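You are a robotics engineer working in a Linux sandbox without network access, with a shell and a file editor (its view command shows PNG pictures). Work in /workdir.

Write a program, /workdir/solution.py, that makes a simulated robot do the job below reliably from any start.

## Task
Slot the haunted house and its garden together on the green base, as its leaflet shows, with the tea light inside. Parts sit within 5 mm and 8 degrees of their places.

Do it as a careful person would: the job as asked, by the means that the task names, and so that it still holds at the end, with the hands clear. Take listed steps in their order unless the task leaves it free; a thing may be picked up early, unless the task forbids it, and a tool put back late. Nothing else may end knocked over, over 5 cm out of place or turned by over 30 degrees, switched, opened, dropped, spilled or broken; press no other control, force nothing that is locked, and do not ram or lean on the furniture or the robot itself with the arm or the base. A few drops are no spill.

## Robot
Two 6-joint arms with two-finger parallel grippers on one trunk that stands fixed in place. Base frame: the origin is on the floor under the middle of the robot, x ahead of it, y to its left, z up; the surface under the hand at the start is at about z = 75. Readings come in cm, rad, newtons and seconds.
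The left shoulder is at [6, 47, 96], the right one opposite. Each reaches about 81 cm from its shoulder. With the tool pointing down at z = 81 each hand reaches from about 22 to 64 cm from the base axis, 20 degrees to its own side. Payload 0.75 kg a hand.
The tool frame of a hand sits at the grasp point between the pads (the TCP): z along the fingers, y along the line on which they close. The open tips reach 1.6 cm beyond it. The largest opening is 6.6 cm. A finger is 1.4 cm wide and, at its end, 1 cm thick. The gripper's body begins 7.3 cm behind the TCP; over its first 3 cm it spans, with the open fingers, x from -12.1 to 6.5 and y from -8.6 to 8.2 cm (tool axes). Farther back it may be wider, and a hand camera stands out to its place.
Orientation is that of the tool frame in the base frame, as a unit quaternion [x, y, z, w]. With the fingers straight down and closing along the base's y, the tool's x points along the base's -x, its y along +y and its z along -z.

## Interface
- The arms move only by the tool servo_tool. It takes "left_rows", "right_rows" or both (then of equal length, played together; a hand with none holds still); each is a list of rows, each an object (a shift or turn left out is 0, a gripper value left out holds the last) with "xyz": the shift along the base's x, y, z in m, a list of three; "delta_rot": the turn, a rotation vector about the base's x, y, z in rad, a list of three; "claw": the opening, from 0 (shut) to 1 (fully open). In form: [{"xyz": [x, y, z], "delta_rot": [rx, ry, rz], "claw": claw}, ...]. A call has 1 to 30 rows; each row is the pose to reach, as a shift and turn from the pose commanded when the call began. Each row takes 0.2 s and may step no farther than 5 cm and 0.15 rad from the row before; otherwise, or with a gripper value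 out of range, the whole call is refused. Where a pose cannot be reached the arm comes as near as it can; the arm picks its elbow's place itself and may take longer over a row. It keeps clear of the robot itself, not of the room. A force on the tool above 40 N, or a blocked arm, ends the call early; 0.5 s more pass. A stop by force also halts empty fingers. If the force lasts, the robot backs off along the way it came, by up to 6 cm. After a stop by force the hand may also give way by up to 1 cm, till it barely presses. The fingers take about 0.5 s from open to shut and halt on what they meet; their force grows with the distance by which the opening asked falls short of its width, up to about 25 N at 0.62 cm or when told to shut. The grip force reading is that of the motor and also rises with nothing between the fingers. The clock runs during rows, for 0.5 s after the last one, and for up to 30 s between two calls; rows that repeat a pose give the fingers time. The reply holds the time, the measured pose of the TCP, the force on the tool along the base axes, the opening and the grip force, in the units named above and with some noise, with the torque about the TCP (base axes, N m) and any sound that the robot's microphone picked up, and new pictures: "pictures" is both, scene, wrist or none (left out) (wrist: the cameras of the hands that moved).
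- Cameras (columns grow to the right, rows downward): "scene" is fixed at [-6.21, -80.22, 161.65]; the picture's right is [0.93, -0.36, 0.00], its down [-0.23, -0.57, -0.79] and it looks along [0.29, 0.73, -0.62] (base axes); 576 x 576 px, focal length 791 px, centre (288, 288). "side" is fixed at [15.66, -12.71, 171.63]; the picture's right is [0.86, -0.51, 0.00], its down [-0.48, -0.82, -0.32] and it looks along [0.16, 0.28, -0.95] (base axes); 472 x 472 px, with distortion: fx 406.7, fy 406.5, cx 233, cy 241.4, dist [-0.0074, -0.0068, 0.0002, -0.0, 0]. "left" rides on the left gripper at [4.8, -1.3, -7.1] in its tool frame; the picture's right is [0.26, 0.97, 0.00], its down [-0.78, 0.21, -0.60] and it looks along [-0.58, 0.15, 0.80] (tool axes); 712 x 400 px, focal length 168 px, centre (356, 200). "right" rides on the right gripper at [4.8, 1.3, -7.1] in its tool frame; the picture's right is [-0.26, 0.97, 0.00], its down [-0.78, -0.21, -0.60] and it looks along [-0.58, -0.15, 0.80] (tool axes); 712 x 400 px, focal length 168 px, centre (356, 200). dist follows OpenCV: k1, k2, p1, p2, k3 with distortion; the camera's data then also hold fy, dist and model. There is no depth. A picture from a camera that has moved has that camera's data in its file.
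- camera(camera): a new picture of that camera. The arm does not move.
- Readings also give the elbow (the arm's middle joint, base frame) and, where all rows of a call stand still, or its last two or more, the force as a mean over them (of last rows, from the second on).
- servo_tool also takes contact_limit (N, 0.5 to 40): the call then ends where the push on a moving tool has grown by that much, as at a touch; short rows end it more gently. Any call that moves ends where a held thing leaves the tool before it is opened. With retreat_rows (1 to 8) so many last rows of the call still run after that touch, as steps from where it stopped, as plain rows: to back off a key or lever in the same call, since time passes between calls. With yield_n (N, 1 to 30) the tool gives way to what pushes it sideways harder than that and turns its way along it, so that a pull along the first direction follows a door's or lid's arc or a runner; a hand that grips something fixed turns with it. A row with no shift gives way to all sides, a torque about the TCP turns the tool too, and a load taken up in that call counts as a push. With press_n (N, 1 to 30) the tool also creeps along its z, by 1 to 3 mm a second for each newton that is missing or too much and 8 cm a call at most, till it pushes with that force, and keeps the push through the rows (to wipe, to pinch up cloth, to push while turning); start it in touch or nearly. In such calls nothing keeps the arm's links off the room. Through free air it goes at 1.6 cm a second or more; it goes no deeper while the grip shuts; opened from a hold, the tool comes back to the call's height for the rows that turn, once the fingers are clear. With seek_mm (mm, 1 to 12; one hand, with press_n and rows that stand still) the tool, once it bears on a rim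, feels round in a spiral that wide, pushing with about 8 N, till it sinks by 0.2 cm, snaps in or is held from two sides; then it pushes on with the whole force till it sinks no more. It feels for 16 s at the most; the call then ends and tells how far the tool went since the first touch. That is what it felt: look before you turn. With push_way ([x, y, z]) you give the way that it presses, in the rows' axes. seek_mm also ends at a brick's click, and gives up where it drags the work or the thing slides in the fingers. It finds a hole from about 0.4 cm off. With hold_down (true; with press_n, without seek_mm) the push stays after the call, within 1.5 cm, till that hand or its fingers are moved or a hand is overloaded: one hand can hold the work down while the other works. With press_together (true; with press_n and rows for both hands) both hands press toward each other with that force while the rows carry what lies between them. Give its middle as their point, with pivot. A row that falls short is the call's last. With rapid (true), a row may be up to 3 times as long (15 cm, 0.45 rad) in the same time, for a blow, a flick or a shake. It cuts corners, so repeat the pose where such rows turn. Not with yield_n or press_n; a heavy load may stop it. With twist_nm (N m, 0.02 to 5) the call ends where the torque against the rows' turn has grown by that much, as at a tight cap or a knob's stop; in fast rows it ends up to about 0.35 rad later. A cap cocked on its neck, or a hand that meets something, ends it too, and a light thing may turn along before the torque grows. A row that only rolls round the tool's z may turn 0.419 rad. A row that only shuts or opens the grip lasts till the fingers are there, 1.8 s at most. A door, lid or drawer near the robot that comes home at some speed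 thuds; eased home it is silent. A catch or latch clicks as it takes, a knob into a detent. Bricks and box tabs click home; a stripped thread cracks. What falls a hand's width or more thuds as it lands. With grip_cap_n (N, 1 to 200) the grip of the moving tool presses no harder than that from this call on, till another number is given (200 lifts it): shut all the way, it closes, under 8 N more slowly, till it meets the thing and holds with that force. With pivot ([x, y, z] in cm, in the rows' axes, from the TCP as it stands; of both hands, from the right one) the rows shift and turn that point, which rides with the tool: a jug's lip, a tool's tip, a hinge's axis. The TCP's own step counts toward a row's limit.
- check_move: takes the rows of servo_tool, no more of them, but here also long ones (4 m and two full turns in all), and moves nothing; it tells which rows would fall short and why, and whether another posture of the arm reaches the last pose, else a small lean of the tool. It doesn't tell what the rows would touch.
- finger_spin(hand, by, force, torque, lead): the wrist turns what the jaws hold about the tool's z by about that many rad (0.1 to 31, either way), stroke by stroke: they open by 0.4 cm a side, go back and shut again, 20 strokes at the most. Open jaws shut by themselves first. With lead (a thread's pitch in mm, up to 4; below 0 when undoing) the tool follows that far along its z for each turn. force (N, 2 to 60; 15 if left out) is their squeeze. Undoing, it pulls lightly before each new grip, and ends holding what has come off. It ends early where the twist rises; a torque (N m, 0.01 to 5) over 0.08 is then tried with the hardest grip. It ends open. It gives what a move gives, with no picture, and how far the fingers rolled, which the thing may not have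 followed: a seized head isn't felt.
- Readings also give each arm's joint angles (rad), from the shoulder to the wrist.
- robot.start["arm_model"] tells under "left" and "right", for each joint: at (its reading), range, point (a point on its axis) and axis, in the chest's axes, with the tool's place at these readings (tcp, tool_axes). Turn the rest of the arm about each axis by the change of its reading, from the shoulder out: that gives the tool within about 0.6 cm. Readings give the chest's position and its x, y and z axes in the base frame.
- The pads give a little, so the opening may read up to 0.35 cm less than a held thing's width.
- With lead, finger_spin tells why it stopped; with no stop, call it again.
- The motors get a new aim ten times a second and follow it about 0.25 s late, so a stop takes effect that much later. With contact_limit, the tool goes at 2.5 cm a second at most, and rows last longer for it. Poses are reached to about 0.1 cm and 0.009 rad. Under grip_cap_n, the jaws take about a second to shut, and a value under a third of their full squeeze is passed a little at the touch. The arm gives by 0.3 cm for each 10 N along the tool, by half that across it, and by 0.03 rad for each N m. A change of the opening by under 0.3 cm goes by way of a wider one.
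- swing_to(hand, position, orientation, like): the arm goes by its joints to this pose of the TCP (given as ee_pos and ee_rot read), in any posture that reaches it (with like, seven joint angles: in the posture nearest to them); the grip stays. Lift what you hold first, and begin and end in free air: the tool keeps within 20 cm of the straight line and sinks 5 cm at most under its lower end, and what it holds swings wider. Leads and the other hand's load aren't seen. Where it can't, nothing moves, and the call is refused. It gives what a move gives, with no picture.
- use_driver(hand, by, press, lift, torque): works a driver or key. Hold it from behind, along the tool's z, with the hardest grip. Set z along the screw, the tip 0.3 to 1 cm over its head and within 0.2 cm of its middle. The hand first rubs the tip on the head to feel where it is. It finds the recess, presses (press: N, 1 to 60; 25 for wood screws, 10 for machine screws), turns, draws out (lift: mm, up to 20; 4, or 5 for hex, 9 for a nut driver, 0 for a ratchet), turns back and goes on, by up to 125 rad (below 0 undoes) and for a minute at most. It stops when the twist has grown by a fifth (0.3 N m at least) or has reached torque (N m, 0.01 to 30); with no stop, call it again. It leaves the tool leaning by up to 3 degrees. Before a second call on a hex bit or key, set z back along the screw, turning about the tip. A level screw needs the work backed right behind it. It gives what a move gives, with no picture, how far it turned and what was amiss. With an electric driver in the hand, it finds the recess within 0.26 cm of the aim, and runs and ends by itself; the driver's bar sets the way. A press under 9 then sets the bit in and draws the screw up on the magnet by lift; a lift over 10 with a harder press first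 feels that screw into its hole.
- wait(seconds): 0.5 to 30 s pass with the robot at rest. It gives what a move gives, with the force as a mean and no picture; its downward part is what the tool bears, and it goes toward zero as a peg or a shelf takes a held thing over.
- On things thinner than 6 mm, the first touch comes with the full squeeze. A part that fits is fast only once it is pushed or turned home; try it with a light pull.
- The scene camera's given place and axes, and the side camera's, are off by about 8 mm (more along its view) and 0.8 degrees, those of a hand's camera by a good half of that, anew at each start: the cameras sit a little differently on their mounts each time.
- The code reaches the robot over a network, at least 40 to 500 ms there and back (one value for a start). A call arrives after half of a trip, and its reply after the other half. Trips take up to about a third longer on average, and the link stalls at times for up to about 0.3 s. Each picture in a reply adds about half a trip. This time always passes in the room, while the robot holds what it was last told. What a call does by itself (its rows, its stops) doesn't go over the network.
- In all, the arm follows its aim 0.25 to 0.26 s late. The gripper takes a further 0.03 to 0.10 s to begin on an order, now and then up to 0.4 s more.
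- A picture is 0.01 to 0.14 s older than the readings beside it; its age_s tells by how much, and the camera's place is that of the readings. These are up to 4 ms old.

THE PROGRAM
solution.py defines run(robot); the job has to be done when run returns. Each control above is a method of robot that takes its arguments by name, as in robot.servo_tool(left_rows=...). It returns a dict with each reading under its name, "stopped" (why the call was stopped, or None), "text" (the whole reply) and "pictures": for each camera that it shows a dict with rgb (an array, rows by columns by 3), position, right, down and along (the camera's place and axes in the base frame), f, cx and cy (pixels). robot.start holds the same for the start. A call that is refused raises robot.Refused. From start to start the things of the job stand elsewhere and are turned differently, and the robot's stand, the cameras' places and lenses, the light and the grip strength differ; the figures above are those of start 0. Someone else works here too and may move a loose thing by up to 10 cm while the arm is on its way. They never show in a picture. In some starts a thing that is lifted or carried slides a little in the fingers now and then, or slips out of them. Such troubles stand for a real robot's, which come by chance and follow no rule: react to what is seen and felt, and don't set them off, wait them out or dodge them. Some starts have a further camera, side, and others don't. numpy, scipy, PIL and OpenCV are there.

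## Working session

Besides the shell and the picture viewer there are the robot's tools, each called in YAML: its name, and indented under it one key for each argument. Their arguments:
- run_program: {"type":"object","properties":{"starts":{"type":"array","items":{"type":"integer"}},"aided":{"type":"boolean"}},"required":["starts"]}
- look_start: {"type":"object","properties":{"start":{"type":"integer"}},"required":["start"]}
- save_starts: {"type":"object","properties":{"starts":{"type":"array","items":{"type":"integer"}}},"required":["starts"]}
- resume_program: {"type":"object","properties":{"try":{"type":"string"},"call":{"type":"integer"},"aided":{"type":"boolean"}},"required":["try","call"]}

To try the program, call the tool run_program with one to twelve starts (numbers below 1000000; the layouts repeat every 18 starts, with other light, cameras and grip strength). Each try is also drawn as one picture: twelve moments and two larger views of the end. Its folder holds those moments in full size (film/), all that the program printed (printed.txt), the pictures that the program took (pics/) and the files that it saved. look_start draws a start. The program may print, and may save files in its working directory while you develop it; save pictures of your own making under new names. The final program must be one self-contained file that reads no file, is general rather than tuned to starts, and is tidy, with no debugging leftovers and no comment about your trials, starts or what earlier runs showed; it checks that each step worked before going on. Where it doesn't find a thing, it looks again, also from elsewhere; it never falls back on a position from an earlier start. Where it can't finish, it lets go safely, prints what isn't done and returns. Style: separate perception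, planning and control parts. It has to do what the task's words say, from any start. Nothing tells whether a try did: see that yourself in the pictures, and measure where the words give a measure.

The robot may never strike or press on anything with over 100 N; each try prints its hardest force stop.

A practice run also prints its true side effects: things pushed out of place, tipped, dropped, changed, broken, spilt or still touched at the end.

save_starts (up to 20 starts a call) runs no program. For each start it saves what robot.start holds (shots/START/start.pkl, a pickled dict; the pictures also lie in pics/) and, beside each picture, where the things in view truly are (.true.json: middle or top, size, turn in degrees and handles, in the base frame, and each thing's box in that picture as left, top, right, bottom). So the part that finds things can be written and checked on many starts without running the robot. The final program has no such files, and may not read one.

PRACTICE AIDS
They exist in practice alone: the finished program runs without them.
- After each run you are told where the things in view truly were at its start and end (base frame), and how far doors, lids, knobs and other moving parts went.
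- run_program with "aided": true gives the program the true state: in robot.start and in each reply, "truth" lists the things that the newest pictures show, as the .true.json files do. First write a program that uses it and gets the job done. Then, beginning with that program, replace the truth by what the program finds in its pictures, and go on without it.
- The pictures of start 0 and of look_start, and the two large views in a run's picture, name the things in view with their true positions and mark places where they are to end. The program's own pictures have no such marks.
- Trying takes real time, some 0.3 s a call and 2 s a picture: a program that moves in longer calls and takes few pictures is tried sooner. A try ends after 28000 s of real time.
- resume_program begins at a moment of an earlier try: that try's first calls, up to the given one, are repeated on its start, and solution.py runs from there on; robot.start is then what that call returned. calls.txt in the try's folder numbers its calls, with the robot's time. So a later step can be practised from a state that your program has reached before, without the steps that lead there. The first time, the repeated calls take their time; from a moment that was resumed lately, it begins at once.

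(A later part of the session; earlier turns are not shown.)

```bash
cd /workdir; cat dev/src/m2_perception.py | tail -n +421; sed -n 420,512p runs/016_start52/trace.txt | cut -c1-260
```

```text
        return bool(self.amount >= 6 and self.share >= 0.42 + 1.2 / self.amount)

    @property
    def clear(self):
        return bool(self) and self.share > CLEAR


def pooled(sightings):
    amount = sum(sighting.amount for sighting in sightings)
    return Sighting(amount, sum(sighting.amount * sighting.share for sighting in sightings) / (amount + 1e-9))


def track(world, view, name):
    """Fits a thing's edges to a view; where they fit, the world learns from it."""
    rows = world.relative_rows(name, eye(view.side), view)
    prior = rows @ world.cov @ rows.T + 1e-12 * np.eye(6)
    gain = world.cov @ rows.T @ np.linalg.inv(prior)
    twist, trial, sighting = np.zeros(6), world, Sighting()
    for attempt in range(5):
        edges = visible_edges(trial, view, name)
        if edges.weight.sum() < 4:
            return Sighting(edges.weight.sum())
        doubt = np.percentile(np.sqrt(((edges.rows @ prior) * edges.rows).sum(1)), 80)
        reach = int(np.clip(2.5 * doubt / (1 + attempt) + 2, 3, 22))
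        places, fits = edge_candidates(view, edges, reach)
        explore = int(min(25 * doubt, 120)) if doubt > 0.8 and attempt < 2 else 0
        fitted, information, match, _ = fit_twist(
            edges, places + (edges.rows @ twist)[:, None], fits, prior, twist, explore)
        shift, twist = np.abs(edges.rows @ (fitted - twist)).mean(), fitted
        sighting = Sighting(edges.weight.sum(), match @ edges.weight / edges.weight.sum())
        if shift < 0.45:
            break
        trial = world.copy()
        trial.nudge(gain @ twist)
    if sighting:
        world.absorb(rows, twist, information @ np.linalg.inv(np.eye(6) + MODEL_ERROR @ information))
    return sighting


def track_best(world, views, name, trials, enough):
    """Fits a thing in each (handicap, world) of `trials` till it fits well enough, and adopts the best."""
    results = []
    for handicap, trial in trials:
        sightings = [track(trial, view, name) for view in views]
        results.append((any(sightings), pooled(sightings).share - handicap, trial, sightings))
        if any(sightings) and pooled(sightings).share > enough:
            break
    seen, _, trial, sightings = max(results, key=lambda result: result[:2])
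    if seen:
        world.adopt(trial)
    return sightings


def track_base(world, views):
    """Fits the base, which is loose and may have been pushed a little."""
    pushed = world.copy()
    pushed.loosen("base", spread((0.5, 0.5, 0.01), (0.02, 0.02, 1.5)))
    return track_best(world, views, "base", ((0.0, world.copy()), (0.08, pushed)), 0.72)


def pinch_frame(world, name):
    """The tool's axes at the finger tips, in the frame of a held part."""
    return inverse(world.local[name]) @ pose(*TIP)


def measure_grip(world, views, name):
    """Finds how a part sits in the fingers, where it may have slid or turned. Returns whether it was seen."""
    pinch, trials = pinch_frame(world, name), []
    across = 2.0 if SHAPES[name].round else 0.3
    for turn, slack in ((0, 1), (0, 3), (-20, 3), (20, 3), (-40, 3), (40, 3)):
        trial = world.copy()
        trial.local[name] = pose(*TIP, pitch=turn) @ pose(*-TIP) @ world.local[name]
        trial.loosen(name, slack * spread((0.2, 0.01, 0.2), (across, 3, across)), pinch)
        trials.append((0.04 * (slack - 1), trial))
    return any(track_best(world, views, name, trials, CLEAR))


BOARDS = ("base", "wall rack", "garden rack")
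BENCH = np.array([(17.0, -40.0), (72.0, 52.0)])
COLOUR_SPREAD = np.array([0.34, 0.11, 0.12])


def ground(world, spots):
    """The height of the table, or of the board on it, at these places."""
    spots = np.c_[np.atleast_2d(spots)[:, :2], np.zeros(len(np.atleast_2d(spots)))]
    height = np.full(len(spots), TABLE_Z)
    for name in BOARDS:
        if name in world.local:
            local = apply(inverse(world.frame(name)), spots)[:, :2]
            height[(np.abs(local) < SHAPES[name].corners.max(0)[:2]).all(1)] = TABLE_Z + BOARD
    return height


class Evidence:
    """How much better than by chance, or by the known things, a material explains each pixel."""

    def __init__(self, world, view):
        self.view, self.maps = view, {}
        self.camera = world.frame(eye(view.side), view)
        self.tones = tone(cv2.GaussianBlur(view.rgb, (0, 0), 0.7))
        cells = np.clip((self.tones - [2.4, -1.6, -1.6]) / COLOUR_SPREAD, 0, 31.9).astype(int)
        counts = np.bincount((cells @ [1024, 32, 1]).ravel(), minlength=32 ** 3).reshape(32, 32, 32)
        density = gaussian_filter(counts / counts.sum(), 0.8)[tuple(np.moveaxis(cells, -1, 0))]
        pixels = np.stack(np.meshgrid(*(np.arange(0, size, 2) + 0.5 for size in view.size)), -1)
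        _, material, rise, depth = (
            found.reshape(pixels.shape[:2]).repeat(2, 0).repeat(2, 1)
            for found in render(view, self.camera, world.scene(view), pixels.reshape(-1, 2), 1))
        self.depth = cv2.erode(depth.astype(np.float32), np.ones((3, 3)))
        expected, explained = tone(shaded(material, rise)), 0
        for shift in ((0, 0), (3, 0), (-3, 0), (0, 3), (0, -3)):
            known = np.roll(material != OPEN, shift, (0, 1))
            explained = np.maximum(explained, known * self._density(np.roll(expected, shift, (0, 1))))
        self.chance = density + explained + 2e-4 + 0.01 * (material == PAPER)

    def _density(self, expected):
        return np.exp(-0.5 * (((self.tones - expected) / COLOUR_SPREAD) ** 2).sum(-1)) / 15.7

    def map(self, material, rise):
        if (material, rise) not in self.maps:
            density = self._density(tone(shaded(material, np.array(rise))))
            self.maps[material, rise] = np.log(0.2 + np.minimum(0.8 * density / self.chance, 12))
        return self.maps[material, rise]

    def weigh(self, skin, rest, shifts, floor=-np.inf):
        """The evidence for a surface in this pose at each of these shifts, and its visible area."""
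        points, normals = apply(rest, skin[:, :3]), skin[:, 3:6] @ rest[:3, :3].T
        result = np.zeros((2, len(shifts)))
        looks = np.where(normals[:, 2] > -0.8, 3 * skin[:, 6] + np.round(2 * np.maximum(normals[:, 2], 0)), -1)
        for look in np.unique(looks[looks >= 0]).astype(int):
            chosen = looks == look
            rays = (points[chosen] + (shifts - self.camera[:3, 3])[:, None]).astype(np.float32)
            seen = rays @ self.camera[:3, :3].astype(np.float32)
            pixels = self.view.project(seen)
            column, row = np.moveaxis(np.clip(pixels + 0.5, 0, self.view.size - 1).astype(int), -1, 0)
            weight = np.maximum(-(unit(rays) * normals[chosen]).sum(2), 0) * skin[chosen, 7]
            weight *= self.view.holds(pixels) & (seen[..., 2] > 2) & (seen[..., 2] < self.depth[row, column] + 0.8)
            evidence = np.maximum(self.map(look // 3, look % 3 / 2)[row, column], floor)
            result += (weight * evidence).sum(1), weight.sum(1)
        return result


def contents(world, name):
    """The parts that stand in a board, or that come in it, with their places."""
    if name in world.local:
        return {part: world.local[part] for part in world.things() if world.parent[part] == name}
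    return {plate: place for plate, (rack, place) in RACKED.items() if rack == name}


def full_skin(name, riders):
    """The surface of a thing together with that of its contents."""
    skins = [SHAPES[name].skin]
    for part, place in riders.items():
        skin = SHAPES[part].skin[::4]
        skins.append(np.c_[apply(place, skin[:, :3]), skin[:, 3:6] @ place[:3, :3].T, skin[:, 6], 12 * skin[:, 7]])
    return np.concatenate(skins)


def thinned(skin, count):
    return skin[np.random.default_rng(0).permutation(len(skin))[:count]]


def likely_poses(world, evidences, name, skin, bounds, decoys, most=5):
    """The poses on the bench, within these bounds, in which a thing best explains the colours."""
    shape, found = SHAPES[name], []
    pitch = np.clip(shape.radius / 12, 0.3, 1.0)
    spots = np.stack(np.meshgrid(*(np.arange(low, high, pitch) for low, high in bounds.T)), -1).reshape(-1, 2)
    spots = np.c_[spots, np.full(len(spots), TABLE_Z) if name in BOARDS else ground(world, spots)]
    rough = sum(evidence.weigh(thinned(skin, 50), resting(shape, shape.rests[0], yaw), spots[::2], 0)[0]
                for evidence in evidences for yaw in ((0,) if shape.round else (0, 90)))
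    near = np.zeros(len(spots), bool)
    for decoy in decoys:
        rough[np.linalg.norm((spots[::2] - decoy)[:, :2], axis=1) < 3] = -1
    for _ in range(4):
        distance = np.linalg.norm(spots - spots[::2][rough.argmax()], axis=1)
        near |= distance < 0.25 * shape.radius + 1.5 * pitch
        rough[distance[::2] < 0.5 * shape.radius + 1] = -1
    skin = thinned(skin, 220)
    for tip in shape.rests:
        for yaw in np.arange(0, 360 if tip or not shape.round else 1, 20 if shape.round else 8):
            rest = resting(shape, tip, yaw)
            total = sum(evidence.weigh(skin, rest, spots[near])[0] for evidence in evidences)
            found += [(total[k], moved(rest, spots[near][k])) for k in np.argsort(-total)[:8]]
    kept = []
    for total, frame in sorted(found, key=lambda entry: -entry[0]):
        if len(kept) < most and total > 0 and all(
                mismatch(shape, frame, other) > 0.4 * shape.radius for other in kept):
            kept.append(frame)
    return kept


def mismatch(shape, first, second):
    """How far two poses of a shape are apart at most, apart from its symmetry."""
    points = shape.corners * [0, 0, 1] if shape.round else shape.corners
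    return min(np.linalg.norm(apply(first @ pose(yaw=yaw), points) - apply(second, points), axis=1).max()
               for yaw in ((0,) if shape.kind == "fixture" else (0, 180)))


def lay(world, name, frame, shift=0.3, turn=5.0):
    """Enters a thing as lying at about this pose."""
    shape = SHAPES[name]
    centre = pose(*apply(frame, shape.centre))
    wobble = {"pumpkin": 4.0, "plate": 4.0}.get(shape.kind, 0.08)
    doubt = spread((shift, shift, 0.02 + 0.03 * wobble), (wobble, wobble, turn))
    world.put(name, None, frame, doubt, inverse(frame) @ centre)


def overlaps(world, name, decoys):
    """Whether a thing lies where another of its kind does, or a decoy."""
    twins = [world.centre(thing) for thing in world.things() if thing != name and SHAPES[thing] is SHAPES[name]]
    return any(np.linalg.norm(spot - world.centre(name)) < 2 for spot in [*twins, *decoys])


def find(world, views, name, around=None, guesses=(), least=0.45, decoys=()):
    """Searches views for a thing and enters it if it is there.

    It is sought lying on the bench, near `around` or anywhere, and at each (parent, pose) of `guesses`,
    but not at the spots of `decoys`. The `least` share of its edges has to show, and more where its
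    colours speak less for it.
    """
    shape, riders, blank = SHAPES[name], contents(world, name), world.copy()
    for thing in (name, *riders):
        blank.forget(thing)
    bounds = BENCH if around is None else np.clip(around[:2] + [[-13], [13]], *BENCH)
    skin, evidences, best = full_skin(name, riders), [Evidence(blank, view) for view in views], (0.0, None)
    lying = [(None, frame) for frame in likely_poses(blank, evidences, name, skin, bounds, decoys)]
    for parent, local in [*guesses, *lying]:
        trial = blank.copy()
        if parent is None:
            lay(trial, name, local, np.clip(shape.radius / 16, 0.3, 1.0), 12 if shape.round else 4)
        else:
            trial.put(name, parent, local, spread(0.25, 3))
        for part, place in riders.items():
            trial.put(part, name, place, IN_SLOT)
        sightings = [track(trial, view, name) for view in views]
        amount = pooled(sightings).amount
        matched = sum(sighting.amount * sighting.share for sighting in sightings if sighting)
        for evidence in evidences:
            evidence.camera = trial.frame(eye(evidence.view.side), evidence.view)
        total, area = sum(evidence.weigh(skin, trial.frame(name), np.zeros((1, 3)))[:, 0] for evidence in evidences)
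        needed = max(least, 0.68 - 0.5 * total / (area + 1e-9))
        if matched > max(needed * amount, 4 * shape.radius) and not overlaps(trial, name, decoys):
            best = max(best, ((total + 0.4 * area) * (matched / amount) ** 2, trial), key=lambda entry: entry[0])
    if best[1] is not None:
        world.adopt(best[1])
    return best[1] is not None
[577 1130s]     dip True asked 0.71 got [-0.03 -0.16 -0.46] force [-2.9, -2.7, 0.6]
[577 1130s]     settle 0 calls -> 0.9 [-0.11  0.04  0.  ] [-0.27  0.42 -0.52]
[577 1130s]   enter -> ghost e 1.0 aside 0 h 1.15 off [-0.08  0.08] F 0.6
[583 1136s]   lower ghost floor None force 8.0: 0.79(2) 0.35(2) 0.18(4) -0.02(7) -0.13(9) -0.12(13)
[584 1137s]    look l: base (443, 0.87) F (23, 0.88) | r: base (435, 0.81) F (67, 0.81)  in base [  1.05 -10.25   0.02] [ 0.13 -0.03  0.22] tip [ 0.01 -0.07  3.61] lean 10 True 
[584 1137s]   sits -> True h 0.02 [0.07 0.26] [0.05 0.05 0.02]
[586 1140s]   grip -> 1.10 gap 1.07 force 0.1
[588 1143s]    look l: base (464, 0.87) F (36, 0.85) | r: base (367, 0.82) F (72, 0.83)  in base [  1.06 -10.25   0.02] [-0.05  0.01  0.41] 
[588 1143s] ===== moon 
[588 1143s] take moon right lean 27 pinch [0.  0.  8.6] at [ 58.47 -14.02  76.44] tilt 0 -> base True
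[591 1152s]    look r: base (324, 0.76) F (57, 0.81)  in base [ 14.25 -23.39   0.01] [ 0.14  0.15 -0.78] 
[593 1156s]     settle 2 calls -> 0.5 [-0.    0.11 -0.06] [-0.39  0.   -0.45]
[594 1158s]     line True asked [ 0.11 -0.03 -3.06] got [ 0.13 -0.14 -2.94] force [3.0, 1.7, 1.7] gap 1.85
[596 1160s]     settle 2 calls -> 0.6 [-0.12  0.03 -0.01] [ 0.31 -0.84 -0.19]
[597 1161s]   grip -> 0.00 gap 0.26 force 32.9
[599 1164s]    STOP stopped in row 4 (right hand): the held thing left the tool; the commanded pose is now the measured one
[599 1164s]     line False asked [-0.   -0.01  4.  ] got [ 0.52 -0.15  5.49] force [6.4, 2.0, 1.3] gap 0.03
moon: it is not in the fingers
[599 1164s] search ('moon', array([ 58.78, -14.49,  76.5 ]))
[601 1167s]    look r: base (270, 0.74) 
[603 1172s]    look r: base (120, 0.85) 
[603 1172s]    find moon 2 True garden rack [ 58.2  -14.22  76.39] [ 1.22  2.3  -2.27] tilt 3 3.7s
[603 1172s] take moon right lean 28 pinch [0.  0.  8.6] at [ 58.2  -14.22  76.39] tilt 3 -> base True
[605 1181s]    look r: base (272, 0.77) F (140, 0.83)  in base [ 13.93 -23.56   0.01] [ 1.39  2.1  -3.73] 
[607 1184s]     settle 2 calls -> 0.6 [0.18 0.01 0.19] [-0.19  0.04  0.46]
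[608 1187s]     line True asked [-0.01 -0.07 -3.37] got [-0.08 -0.01 -3.23] force [0.7, 0.4, 1.6] gap 1.89
[608 1187s]     settle 0 calls -> 0.6 [ 0.12 -0.07  0.1 ] [-0.24  0.15  0.26]
[609 1188s]   grip -> 0.00 gap 0.29 force 33.4
[611 1192s]    STOP stopped in row 5 (right hand): the held thing left the tool; the commanded pose is now the measured one
[611 1192s]     line False asked [-0. -0.  4.] got [ 0.36 -0.09  4.88] force [6.9, 1.7, 1.6] gap 0.0
moon: it is not in the fingers
[611 1192s] search ('moon', array([ 58.49, -14.55,  76.5 ]))
[613 1194s]    look r: base (138, 0.8) 
[615 1199s]    look r: base (161, 0.79) 
[615 1199s]    find moon 2 True garden rack [ 58.19 -14.21  76.36] [ 0.94  1.79 -2.51] tilt 2 3.3s
[615 1199s] take moon right lean 28 pinch [0.  0.  8.6] at [ 58.19 -14.21  76.36] tilt 2 -> base True
[618 1213s]    look r: base (316, 0.78) F (89, 0.88)  in base [ 13.94 -23.59  -0.03] [ 1.01  1.64 -3.54] 
[620 1216s]     settle 2 calls -> 0.6 [-0.22  0.05  0.14] [-0.45 -0.4   0.21]
[621 1218s]     line True asked [ 0.02 -0.12 -3.33] got [-0.19 -0.18 -3.44] force [2.4, -0.1, 1.5] gap 1.88
[625 1222s]     settle 4 calls -> 2.5 [ 0.21  0.06 -0.37] [0.51 1.02 0.14]
[626 1223s]   grip -> 0.00 gap 0.23 force 32.9
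[628 1226s]    STOP stopped in row 4 (right hand): the held thing left the tool; the commanded pose is now the measured one
[628 1226s]     line False asked [-0.   -0.01  4.  ] got [0.3  0.23 5.75] force [3.6, 1.4, 1.0] gap 0.0
moon: it is not in the fingers
[628 1226s] search ('moon', array([ 58.46, -14.3 ,  76.5 ]))
[630 1228s]    look r: base (267, 0.76) 
[632 1233s]    look r: base (6, 0.88) 
[632 1233s]    find moon 2 True garden rack [ 58.21 -14.23  76.57] [ 1.48  1.76 -2.16] tilt 2 3.3s
[632 1233s] take moon right lean 29 pinch [0.  0.  8.6] at [ 58.21 -14.23  76.57] tilt 2 -> base True
[635 1244s]    look r: base (270, 0.77) F (131, 0.82)  in base [ 13.94 -23.57   0.15] [ 1.6   1.7  -3.67] 
[636 1246s]     settle 1 calls -> 0.5 [-0.04  0.05 -0.16] [ 0.26 -0.35 -0.07]
[637 1249s]     line True asked [-0.05 -0.05 -2.95] got [-0.19  0.06 -2.84] force [1.1, 0.6, 1.4] gap 1.9
[640 1251s]     settle 3 calls -> 0.9 [ 0.17  0.02 -0.09] [-0.34  1.22 -0.31]
[641 1252s]   grip -> 0.00 gap 0.23 force 33.1
[643 1256s]    STOP stopped in row 5 (right hand): the held thing left the tool; the commanded pose is now the measured one
[643 1256s]     line False asked [-0. -0.  4.] got [ 0.58 -0.11  5.2 ] force [6.0, 2.4, 0.8] gap 0.01
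moon: it is not in the fingers
[643 1256s] search ('moon', array([ 58.7, -14.5,  76.5]))
[645 1258s]    look r: base (134, 0.81) 
[647 1262s]    look r: base (159, 0.78) 
[647 1262s]    find moon 2 True garden rack [ 58.12 -14.26  76.4 ] [ 1.48  2.17 -2.7 ] tilt 3 3.0s
[647 1262s] take moon right lean 46 pinch [0.  0.  8.6] at [ 58.12 -14.26  76.4 ] tilt 3 -> base True
[649 1271s]    look r: base (316, 0.78) F (161, 0.83)  in base [ 13.91 -23.6   -0.01] [ 1.58  1.99 -3.87] 
[650 1273s]     settle 1 calls -> 0.4 [-0.17  0.06 -0.04] [ 0.11 -0.38 -0.28]
[651 1275s]     line True asked [-0.05  0.09 -2.97] got [-0.07  0.08 -2.69] force [1.1, -0.1, 1.3] gap 1.86
[654 1277s]     settle 3 calls -> 0.5 [-0.08 -0.03 -0.01] [-0.06  1.62 -0.11]
[655 1279s]   grip -> 0.00 gap 0.24 force 32.9
[658 1282s]    look r: base (288, 0.82) F (119, 0.79)  in base [ 13.92 -23.7    0.31] [ 3.52  1.45 -2.13] tip [ 0.02 -0.11  9.1 ] lean 42 True 
[658 1282s] put moon right base True [  6.4 -10.3  -0. ]
[659 1285s]    STOP stopped in row 6 (right hand): the arm was blocked; the commanded pose is now the measured one
moon: the arm did not get through
moon: it is not in the fingers
[660 1287s] search ('moon', array([ 58.5 , -14.41,  76.5 ]))
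[662 1289s]    look r: base (153, 0.81) 
[664 1294s]    look r: base (155, 0.79) 
[664 1294s]    find moon 2 True garden rack [ 58.12 -14.2   76.47] [-1.48  2.09 -2.86] tilt 3 4.4s
[664 1294s] take moon right lean 44 pinch [0.  0.  8.6] at [ 58.12 -14.2   76.47] tilt 3 -> base True
[667 1309s]    look r: base (336, 0.78) F (70, 0.89)  in base [ 13.89 -23.55   0.03] [-1.45  2.   -3.58] 
[668 1311s]     settle 1 calls -> 0.4 [ 0.14 -0.1  -0.13] [-0.2   0.33 -0.16]
[669 1314s]     line True asked [-0.09  0.01 -2.92] got [-0.2   0.05 -2.61] force [1.1, 0.2, 2.5] gap 1.86
[670 1315s]     settle 1 calls -> 0.5 [-0.    0.03 -0.08] [ 0.31 -0.37  0.19]
[671 1316s]   grip -> 0.00 gap 0.23 force 33.2
[674 1320s]    look r: base (338, 0.76) F (58, 0.86)  in base [ 13.71 -24.8    0.28] [-6.58  2.08 -3.95] tip [-0.04 -0.13  8.99] lean 47 True 
[674 1320s] put moon right base True [  6.4 -10.3  -0. ]
[675 1322s]    STOP stopped in row 6 (right hand): the arm was blocked; the commanded pose is now the measured one
moon: the arm did not get through
[677 1324s]    look r: base (346, 0.77) F (26, 0.78)  in base [ 13.05 -28.84   1.57] [-34.18   4.75  -4.1 ] tip [ 0.1   0.33 10.3 ] lean 75 True 
moon: no way was found to put it down
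[678 1327s]    STOP stopped in row 1 (right hand): the force on the tool changed by as much as was asked; the commanded pose now l
[678 1327s]     line False asked [ 0.    0.   -1.68] got [ 0.19 -0.14 -0.04] force [5.9, 3.3, -3.6] gap 0.42
[679 1328s]   grip -> 1.10 gap 1.16 force 2.4
[680 1330s] ===== first pumpkin 
[680 1330s] search ('first pumpkin', array([ 34.36, -10.02,  76.77]))
```

```bash
cd /workdir; cat dev/lk.py | head -80; ls runs/016_start52 | head -30; ls runs/016_start52/pics | awk -F_ '$1>=588 && $1<=680' | grep png | tr '\n' ' '; tail -5 runs/016_start52/printed.txt
```

```text
import sys;sys.path.insert(0,'dev')
import eng
from eng import *
model=pickle.load(open('/workdir/dev/model.pkl','rb'))
CH={a:Chain(model[a],np.array([0,0,96.])) for a in SIDES}
def rundir(r):
    a,_,b=str(r).partition('.');return glob.glob(f'/workdir/runs/{int(a):03d}_start{b or "*"}')[0]
def log(r): return {e['n']:e for e in pickle.load(open(rundir(r)+'/log.pkl','rb'))}
def looks(r,want=None):
    with open(rundir(r)+'/looks.pkl','rb') as f:
        while True:
            try: L=pickle.load(f)
            except EOFError: return
            if want is None or L['n'] in want: yield L
def world_of(snap):
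    w=World.__new__(World);w.__dict__.update({k:copy.copy(v) for k,v in snap.items()});w.chains=CH;return w
def views_of(L,w):
    g=dict(w.gain);out=[]
    for s,png in L['views']:
        v=View(w,s);v.rgb=cv2.imdecode(png,1).astype(np.float32)*g.get(s,np.float32(1));v.blur=blur_of(v.rgb);out.append(v)
    return out
def rel(T): return f"{T[:3,3]} {np.degrees(to_twist(T)[3:])}"
def crop_at(w,v,name,hw=110,hh=75):
    c=v.project(apply(inverse(w.frame(eye(v.side),v))@w.frame(name,v),SHAPES[name].centre))
    x=int(np.clip(c[0],hw,712-hw));y=int(np.clip(c[1],hh,400-hh));return (x-hw,y-hh,x+hw,y+hh)
if __name__=='__main__':
    # lk.py run n,n,n cols mode(full|crop|raw|both) [scale]
    ims=[];lab=[];mode=sys.argv[4];sc=int(sys.argv[5]) if len(sys.argv)>5 else (1 if mode=='full' else 3)
    want=sys.argv[2].split(',')
    for L in looks(sys.argv[1],[int(x.rstrip('lr')) for x in want]):
        w=world_of(L['after'])
        for v in views_of(L,w):
            if not (str(L['n']) in want or f"{L['n']}{v.side[0]}" in want): continue
            f=L['focus'] if L['focus'] in w.local else 'base'
            c=None if mode=='full' else crop_at(w,v,f,330//sc,225//sc)
            if mode in('raw','both'): ims.append(overlay(w,v,[],sc,c));lab.append(f"{L['n']}{v.side[0]}")
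            if mode!='raw': ims.append(overlay(w,v,w.things()+[v.side],sc,c));lab.append(f"{L['n']}{v.side[0]}")
    cv2.imwrite('/workdir/dev/a.png',mont(ims,int(sys.argv[3]),1,lab))
calls.txt
end.pkl
film
film.png
log.pkl
looks.pkl
pics
printed.txt
solution.py
state_120.pkl
state_168.pkl
state_210.pkl
state_23.pkl
state_247.pkl
state_321.pkl
state_388.pkl
state_464.pkl
state_558.pkl
state_588.pkl
state_62.pkl
state_680.pkl
state_715.pkl
state_760.pkl
state_837.pkl
state_868.pkl
state_94.pkl
trace.txt
589_left.png 592_left.png 592_right.png 598_left.png 604_left.png 604_right.png 608_left.png 608_right.png 610_right.png 616_right.png 621_left.png 621_right.png 624_right.png 635_left.png 635_right.png 639_left.png 639_right.png 642_right.png 652_right.png 655_right.png 657_right.png 665_right.png 667_right.png 670_right.png moon: the arm did not get through
moon: it is not in the fingers
moon: the arm did not get through
moon: no way was found to put it down
Not done: moon
```

```bash
cd /workdir; cat dev/src/m1_models.py | sed -n 150,413p
```

```text
            mirrored(tab(1.4), [(2.0, 0), (1.6, 2.22), (2.2, 3.2)], arc(0, 4.2, 1.41, -23, 90, 7)),
            WHITE, [(arc(0, 3.5, 0.3, count=8), BLACK)] +
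            [(arc(0.5 * s, 4.45, 0.24, count=8), BLACK) for s in both], ((0, 3.6),), ((0, 4.2, 2.8),)),
        "gate": plate(
            mirrored(tab(1.64), [(2.2, 0)], arc(0, 2.4, 2.21, 0, 90, 7)), ORANGE,
            [(rectangle(0.7 * k - 0.12, 0.7 * k + 0.12, 0.6, top), BLACK)
             for k, top in zip(range(-2, 3), (3.15, 3.65, 3.8, 3.65, 3.15))],
            ((0, 2.9), (0, 3.3)), ((0, 2.0, 4.4),)),
        "gravestone": plate(
            mirrored(tab(0.8), [(1.4, 0)], arc(0, 2.4, 1.41, 0, 90, 6)), GREY,
            [(rectangle(-0.15, 0.15, 1.15, 3.0), BLACK), (rectangle(-0.7, 0.7, 2.15, 2.45), BLACK)],
            ((0, 2.0),), ((0, 2.0, 2.8),)),
        "bat": plate(
            mirrored([(0.19, 0.78), (0.19, 0.35), (0.38, 0), (0.62, 0), (0.68, 1.3), (1.3, 1.68),
                      (1.9, 1.45), (2.25, 2.0), (2.9, 2.02), (2.45, 3.27), (1.5, 3.0), (0.6, 2.48),
                      (0.5, 3.2), (0.2, 2.8)]), BLACK, [],
            ((0, 2.05), (1.25, 1.6), (-1.25, 1.6)), ((0, 0.6, 1.3),)),
    }


RIDGE = 0.386
CREST = 1.8
EAVES = 4.89


def roof():
    """Two slabs, a keel and a notched crest. The ridge runs along y, with the origin under it."""
    slabs = [loft([level([(0, 0), (6.05, -EAVES), (6.24, -4.656), (0, RIDGE)], z) for z in (-4.6, 4.6)],
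                  SLATE, BURNT, frame=pose(yaw=yaw) @ PLATE_AXES) for yaw in (90, -90)]
    keel = loft([level(rectangle(-0.85, 0.85, -y, y), z) for y, z in ((2.4, -1.75), (2.95, -0.7))], DOWEL)
    crest = plywood(mirrored([(3.2, -0.1), (3.2, CREST), (0.42, CREST), (0.19, CREST - 0.55),
                              (0.19, CREST - 1.0)]), ORANGE, frame=pose(z=RIDGE))
    return Shape(slabs + [keel, crest], "roof", ((0, RIDGE + 0.35),))


def tea_light():
    return Shape([lathe([(1.88, 0), (1.88, 1.68)], WHITE, 24),
                  lathe([(0.25, 1.95), (0.42, 2.55), (0.3, 3.15), (0.06, 3.8)], FLAME, 8)],
                 "light", ((0, 1.3), (0, 1.6)), width=3.8)


PEG = 0.8


def pumpkin():
    """The origin is where the peg leaves the body."""
    return Shape([lathe([(0.5, 0), (1.15, 0.3), (1.38, 0.95), (1.32, 1.5), (1.02, 2.05)], ORANGE),
                  lathe([(0.16, -PEG), (0.29, -0.6), (0.29, 0.02)], DOWEL, 8),
                  lathe([(0.2, 2.03), (0.17, 2.8)], STEM, 8)],
                 "pumpkin", ((0, 1.1),), foot=(0.29, -PEG), rests=(0, 48, 110), width=2.76)


def board(half_x, half_y, paint, sides, decals):
    """A slab with its origin in the middle of its top."""
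    outline = rectangle(-half_x, half_x, -half_y, half_y)
    return Shape([loft([level(outline, z) for z in (-BOARD, 0)], sides, paint,
                       [(level(loop, 0), colour) for loop, colour in decals])])


def slot_marks(slots, width):
    """The dark openings of slots, each given as (x, y, half the length of the tab that it takes)."""
    lip = width / 2 - 0.12
    return [(rectangle(x - width / 2, x + width / 2, y - half - lip, y + half + lip), SLOT)
            for x, y, half in slots]


SLOTS = {
    "base": ((6.4, -10.3, 1.0), (6.2, 0, 2.2), (4.3, 10, 1.2), (1.0, -10.3, 1.4), (-0.2, 2.4, 0.8),
             (-0.2, -2.4, 0.8), (-2.8, 10, 0.8), (-7.4, 7.8, 2.8), (-7.4, -7.8, 2.8), (-7.4, 0, 1.64)),
    "wall rack": ((10.5, 0, 2.2), (6.3, 2.4, 0.8), (6.3, -2.4, 0.8), (2.1, 0, 4.4), (-2.1, 0, 4.4),
                  (-6.3, 0, 2.8), (-10.5, 0, 2.8)),
    "garden rack": ((8.8, 0, 1.0), (4.6, 4.2, 1.2), (4.6, -4.4, 1.7), (0.4, 4.2, 1.64), (0.4, -4.0, 1.4),
                    (-3.8, 4.2, 0.8), (-3.8, -3.8, 0.68)),
}
HOLES = {"base": ((-3.9, 4.2), (-3.9, -5.2)), "wall rack": (), "garden rack": ((-8.6, 3.0), (-8.6, -3.0))}
RECESS_DEPTH = 0.4
LEAFLET_LEAN = 31.0


def fixtures():
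    holes = {name: [(arc(x, y, 0.46 if name == "base" else 0.34, count=10), SLOT) for x, y in spots]
             for name, spots in HOLES.items()}
    path = [([(-8.95, -1.9), (-0.33, -0.97), (-0.33, 0.97), (-8.95, 1.9)], SAND)]
    recess = [(arc(3, 0, 2.03, count=24), RECESS)]
    return {
        "base": board(8.97, 13.47, GREEN, SLOT,
                      path + recess + holes["base"] + slot_marks(SLOTS["base"], MOUTH)),
        "wall rack": board(12.55, 6.0, OAK, DOWEL, slot_marks(SLOTS["wall rack"], 0.36)),
        "garden rack": board(10.8, 8.0, PINE, DOWEL,
                             holes["garden rack"] + slot_marks(SLOTS["garden rack"], 0.36)),
        "leaflet": Shape([box(0, 0.3, -21.4, 21.4, 0, 31.2, PAPER, pose(pitch=LEAFLET_LEAN))]),
    }


def kit():
    """The shape of every thing by its name."""
    shapes = {**fixtures(), **plates(), "roof": roof(), "tea light": tea_light(), "pumpkin": pumpkin()}
    for name in ("side wall", "fence", "pumpkin"):
        shapes["first " + name] = shapes["second " + name] = shapes.pop(name)
    return shapes


SHAPES = kit()

# The rack in which each plate comes, and its place there.
RACKED = {
    "rear wall": ("wall rack", pose(10.5, 0)),
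    "door wall": ("wall rack", pose(6.3, 0)),
    "first side wall": ("wall rack", pose(2.1, 0, -TAB_DEPTH)),
    "second side wall": ("wall rack", pose(-2.1, 0, -TAB_DEPTH)),
    "first fence": ("wall rack", pose(-6.3, 0)),
    "second fence": ("wall rack", pose(-10.5, 0)),
    "moon": ("garden rack", pose(8.8, 0)),
    "forked tree": ("garden rack", pose(4.6, 4.2)),
    "tall tree": ("garden rack", pose(4.6, -4.4, -TAB_DEPTH)),
    "gate": ("garden rack", pose(0.4, 4.2)),
    "ghost": ("garden rack", pose(0.4, -4.0)),
    "gravestone": ("garden rack", pose(-3.8, 4.2)),
    "bat": ("garden rack", pose(-3.8, -3.8, -0.9)),
}

# The steps of the leaflet: each part with its place on the base, whose x points to its rear.
STEPS = {
    "tea light": pose(3, 0, -RECESS_DEPTH),
    "door wall": pose(-0.2, 0),
    "rear wall": pose(6.2, 0),
    "first side wall": pose(3, -4, yaw=90),
    "second side wall": pose(3, 4, yaw=90),
    "roof": pose(3, 0, 10.4, yaw=90),
    "bat": pose(3, 0, 10.4 + RIDGE + CREST - 1.78),
    "forked tree": pose(4.3, 10),
    "tall tree": pose(4.3, 10, yaw=90),
    "gravestone": pose(-2.8, 10),
    "ghost": pose(1.0, -10.3),
    "moon": pose(6.4, -10.3),
    "first pumpkin": pose(-3.9, 4.2),
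    "second pumpkin": pose(-3.9, -5.2),
    "gate": pose(-7.4, 0),
    "first fence": pose(-7.4, -7.8),
    "second fence": pose(-7.4, 7.8),
}

# The parts that are set on another part, and those that have to wait for another one.
SUPPORT = {"bat": "roof", "tall tree": "forked tree"}
NEEDS = {**dict(zip(list(STEPS)[1:7], STEPS)), **SUPPORT}

# The heights over its place at which a part enters what guides it, if not the length of a tab.
ENTRIES = {"tea light": (RECESS_DEPTH,), "first side wall": (6.85, 3.75), "second side wall": (6.85, 3.75),
           "roof": (1.8,), "bat": (1.78,), "tall tree": (5.3, 2.95),
           "first pumpkin": (PEG,), "second pumpkin": (PEG,)}

# The hand, in its tool frame. A finger is given by rows of z, its two x and its inner and outer y.
MAX_GAP = 6.6
TIP = np.array([0.35, 0.0, 1.63])
FINGER_TIP = ((-1.5, -1.233, 1.47, 0.3, 1.5), (1.63, -0.138, 0.837, 0.0, 0.194))
FINGER_NECK = ((-5.5, -2.8, 3.3, 0.1, 2.75), (-1.5, -1.28, 1.55, 0.25, 1.56))
FINGER_ROOT = ((-7.3, -2.4, 2.6, 0.2, 2.9), (-5.5, -2.8, 3.3, 0.1, 2.75))


def finger(rows, sign, material):
    return loft([level(rectangle(x0, x1, sign * y0, sign * y1), z) for z, x0, x1, y0, y1 in rows], material)


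FINGERS = {sign: (finger(FINGER_TIP, sign, FINGER), finger(FINGER_NECK, sign, HIDDEN),
                  finger(FINGER_ROOT, sign, HIDDEN)) for sign in (-1, 1)}
PALM = (box(-3.6, 3.6, -8.4, 8.4, -10.9, -7.3, HIDDEN),
        box(-12.1, -3.6, -4.5, 4.5, -15.0, -9.5, HIDDEN),
        box(-3.6, 3.6, -3.6, 3.6, -23.0, -10.9, HIDDEN))
CAMERA_HOUSING = {"left": box(3.0, 6.5, -3.2, 0.2, -9.8, -6.9, HIDDEN),
                  "right": box(3.0, 6.5, -0.2, 3.2, -9.8, -6.9, HIDDEN)}
CAMERA_MOUNT = {"left": from_twist([4.8, -1.3, -7.1, -0.5440, -0.4188, 1.2640]),
                "right": from_twist([4.8, 1.3, -7.1, -0.4489, -0.5823, 1.7595])}
FOREARM = box(-3.5, 3.5, -3.5, 3.5, -3.0, 33.0, HIDDEN)
STAND = box(-20.0, 17.7, -62.0, 62.0, 60.0, 83.7, OPEN)
ARM_FOOT = (lathe([(10.0, -13.0), (10.0, -7.6), (5.3, -3.4)], HIDDEN), lathe([(5.5, -8.0), (5.0, 4.0)], HIDDEN))


def finger_solids(gap):
    """The pieces of both fingers with their poses in the tool frame."""
    return [(solid, pose(y=sign * gap / 2)) for sign in (-1, 1) for solid in FINGERS[sign]]


def hand_solids(side, gap):
    return finger_solids(gap) + [(solid, np.eye(4)) for solid in (*PALM, CAMERA_HOUSING[side])]


class Chain:
    """The kinematics of one arm, whose last three axes meet in the wrist."""

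    JOINTS = [0, 1, 3, 4, 5, 6]

    def __init__(self, model, chest):
        self.home = np.array(model["at"])[self.JOINTS]
        self.limits = np.array(model["range"])[self.JOINTS]
        self.point = np.array(model["point"])[self.JOINTS] + chest
        self.axis = unit(np.array(model["axis"])[self.JOINTS])
        self.tool = pose(*(np.array(model["tcp"]) + chest))
        self.tool[:3, :3] = Rotation.from_matrix(np.array(model["tool_axes"]).T).as_matrix()
        self.shoulder, self.elbow, self.wrist = self.point[[1, 2, 4]]

    def links(self, joints):
        """How far each link has moved from its pose in the model."""
        motion, result = np.eye(4), []
        for axis, point, angle in zip(self.axis, self.point, joints - self.home):
            turn = from_twist(np.r_[0, 0, 0, axis * angle])
            turn[:3, 3] = point - turn[:3, :3] @ point
            motion = motion @ turn
            result.append(motion)
        return result

    def forward(self, joints):
        return self.links(joints)[-1] @ self.tool

    def twists(self, joints):
        """The twist of the tool, about the base's origin, for a turn of each joint."""
        links = np.array(self.links(joints))
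        axes = np.einsum("jab,jb->ja", links[:, :3, :3], self.axis)
        points = np.einsum("jab,jb->ja", links[:, :3, :3], self.point) + links[:, :3, 3]
        return np.r_[np.cross(points, axes).T, axes.T]

    def swung(self, joints, height):
        """The joints after the shoulder alone has raised the tool by this height."""
        shoulder = self.twists(joints)[:, 1]
        rise = (shoulder[:3] + np.cross(shoulder[3:], self.forward(joints)[:3, 3]))[2]
        return joints + np.eye(6)[1] * height / rise

    def forearm(self, joints):
        """A frame at the elbow whose z points to the wrist."""
        along = unit(self.wrist - self.elbow)
        frame = pose(*self.elbow)
        frame[:3, :3] = np.c_[self.axis[2], np.cross(along, self.axis[2]), along]
        return self.links(joints)[2] @ frame

    def _turn_onto(self, joint, start, end):
        axis = self.axis[joint]
        return np.arctan2(axis @ skew(start) @ end, start @ end - (axis @ start) * (axis @ end))

    def _turn(self, joint, angle):
        return cv2.Rodrigues(self.axis[joint] * angle)[0]

    def _wrapped(self, joint, change):
        return (self.home[joint] + change + np.pi) % (2 * np.pi) - np.pi

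    def solve(self, tool):
        """The joints for a tool pose, elbow up and wrist bent down; None where it is too far."""
        motion = tool @ inverse(self.tool)
        reach = apply(motion, self.wrist) - self.shoulder
        upper, lower = self.elbow - self.shoulder, self.wrist - self.elbow
        cosine = (reach @ reach - upper @ upper - lower @ lower) / (
            2 * np.linalg.norm(upper) * np.linalg.norm(lower))
        if abs(cosine) >= 1:
            return None
        waist = self._turn_onto(0, skew(self.axis[1]) @ UP, reach)
        elbow = np.arccos(cosine) - self._turn_onto(2, upper, lower)
        turn = self._turn(0, waist)
        lift = self._turn_onto(1, upper + self._turn(2, elbow) @ lower, turn.T @ reach)
        rest = (turn @ self._turn(1, lift) @ self._turn(2, elbow)).T @ motion[:3, :3]
        aim = rest @ self.axis[5]
        pitch = np.arccos(np.clip(aim @ self.axis[3], -1, 1)) - self.home[4]
        roll = self._turn_onto(3, self._turn(4, pitch) @ self.axis[5], aim)
        rest = (self._turn(3, roll) @ self._turn(4, pitch)).T @ rest
        spin = self._turn_onto(5, self.axis[4], rest @ self.axis[4])
        changes = waist, lift, elbow, roll, pitch, spin
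        return np.array([self._wrapped(joint, change) for joint, change in enumerate(changes)])
```

```bash
cd /workdir; python3 dev/lk.py 16.52 591r,603r,605r,649r,658r,674r 2 full; sed -n 120,150p dev/src/m1_models.py
```

```text
            gable_pinches, ((0, -0.55, 4.4),)),
        "door wall": plate(
            mirrored(tab(0.8, 2.4), gable), PURPLE,
            [(window(2.52 * s, 0.62, 2.16, 4.62), YELLOW) for s in both] +
            [(window(0, 1.12, 0.04, 4.05), ORANGE), (arc(0, 7.0, 1.12), YELLOW)],
            gable_pinches, ((2.4, -0.55, 1.6), (-2.4, -0.55, 1.6))),
        "side wall": plate(
            mirrored([(2.78, 0), (3.01, 0.55), (3.01, 3.1), (3.39, 3.1), (3.39, 0.55), (3.62, 0),
                      (4.4, 0), (4.4, 6.6)]), PURPLE,
            [(window(1.1 * s, 0.68, 2.17, 5.05), YELLOW) for s in both], ((0, 4.7),), ()),
        "fence": plate(
            mirrored(tab(2.8), [(4.2, 0)], *pickets), WHITE,
            [(rectangle(1.1 * k - 0.2, 1.1 * k + 0.2, 0.75, 1.6), OPEN) for k in range(-3, 4)],
            ((0, 1.2), (2.2, 1.7), (-2.2, 1.7)), ((0, -0.5, 5.6),)),
        "moon": plate(
            mirrored(tab(1.0), [(1.5, 0), (0.38, 0.8)], arc(0, 8.8, 2.31, -80.5, 90, 14)), MOON,
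            [(mirrored([(1.48, 0), (0.38, 0.8)]), BLACK), (rectangle(-0.38, 0.38, 0.8, 6.5), BLACK)],
            ((0, 8.6),), ((0, 8.8, 4.6),)),
        "forked tree": plate(
            mirrored(tab(1.2), [(1.7, 0), (0.85, 0.8), (0.8, 4.42), (2.0, 6.3), (3.05, 7.25),
                                (2.8, 7.6), (2.1, 7.0), (2.03, 8.25), (2.8, 9.25), (2.55, 9.5),
                                (1.97, 8.95), (1.87, 9.8), (1.32, 9.8), (1.6, 6.85), (0.45, 5.15),
                                (0.19, 4.8), (0.19, 2.2)]), BARK, [],
            ((0, 3.4), (1.75, 6.3), (-1.75, 6.3)), ((0, 3.5, 1.6),)),
        "tall tree": plate(
            mirrored([(0.19, 2.2), (0.19, 0.55), (0.42, 0), (1.7, 0), (0.84, 0.85), (0.7, 5.58),
                      (2.45, 6.7), (2.9, 8.8), (2.38, 8.92), (2.03, 7.05), (0.52, 6.08),
                      (0.1, 10.8)]), BARK, [],
            ((0, 7.4), (0, 9.0), (2.2, 6.8), (-2.2, 6.8)), ((0, 4.6, 1.55),)),
        "ghost": plate(
            mirrored(tab(1.4), [(2.0, 0), (1.6, 2.22), (2.2, 3.2)], arc(0, 4.2, 1.41, -23, 90, 7)),
```

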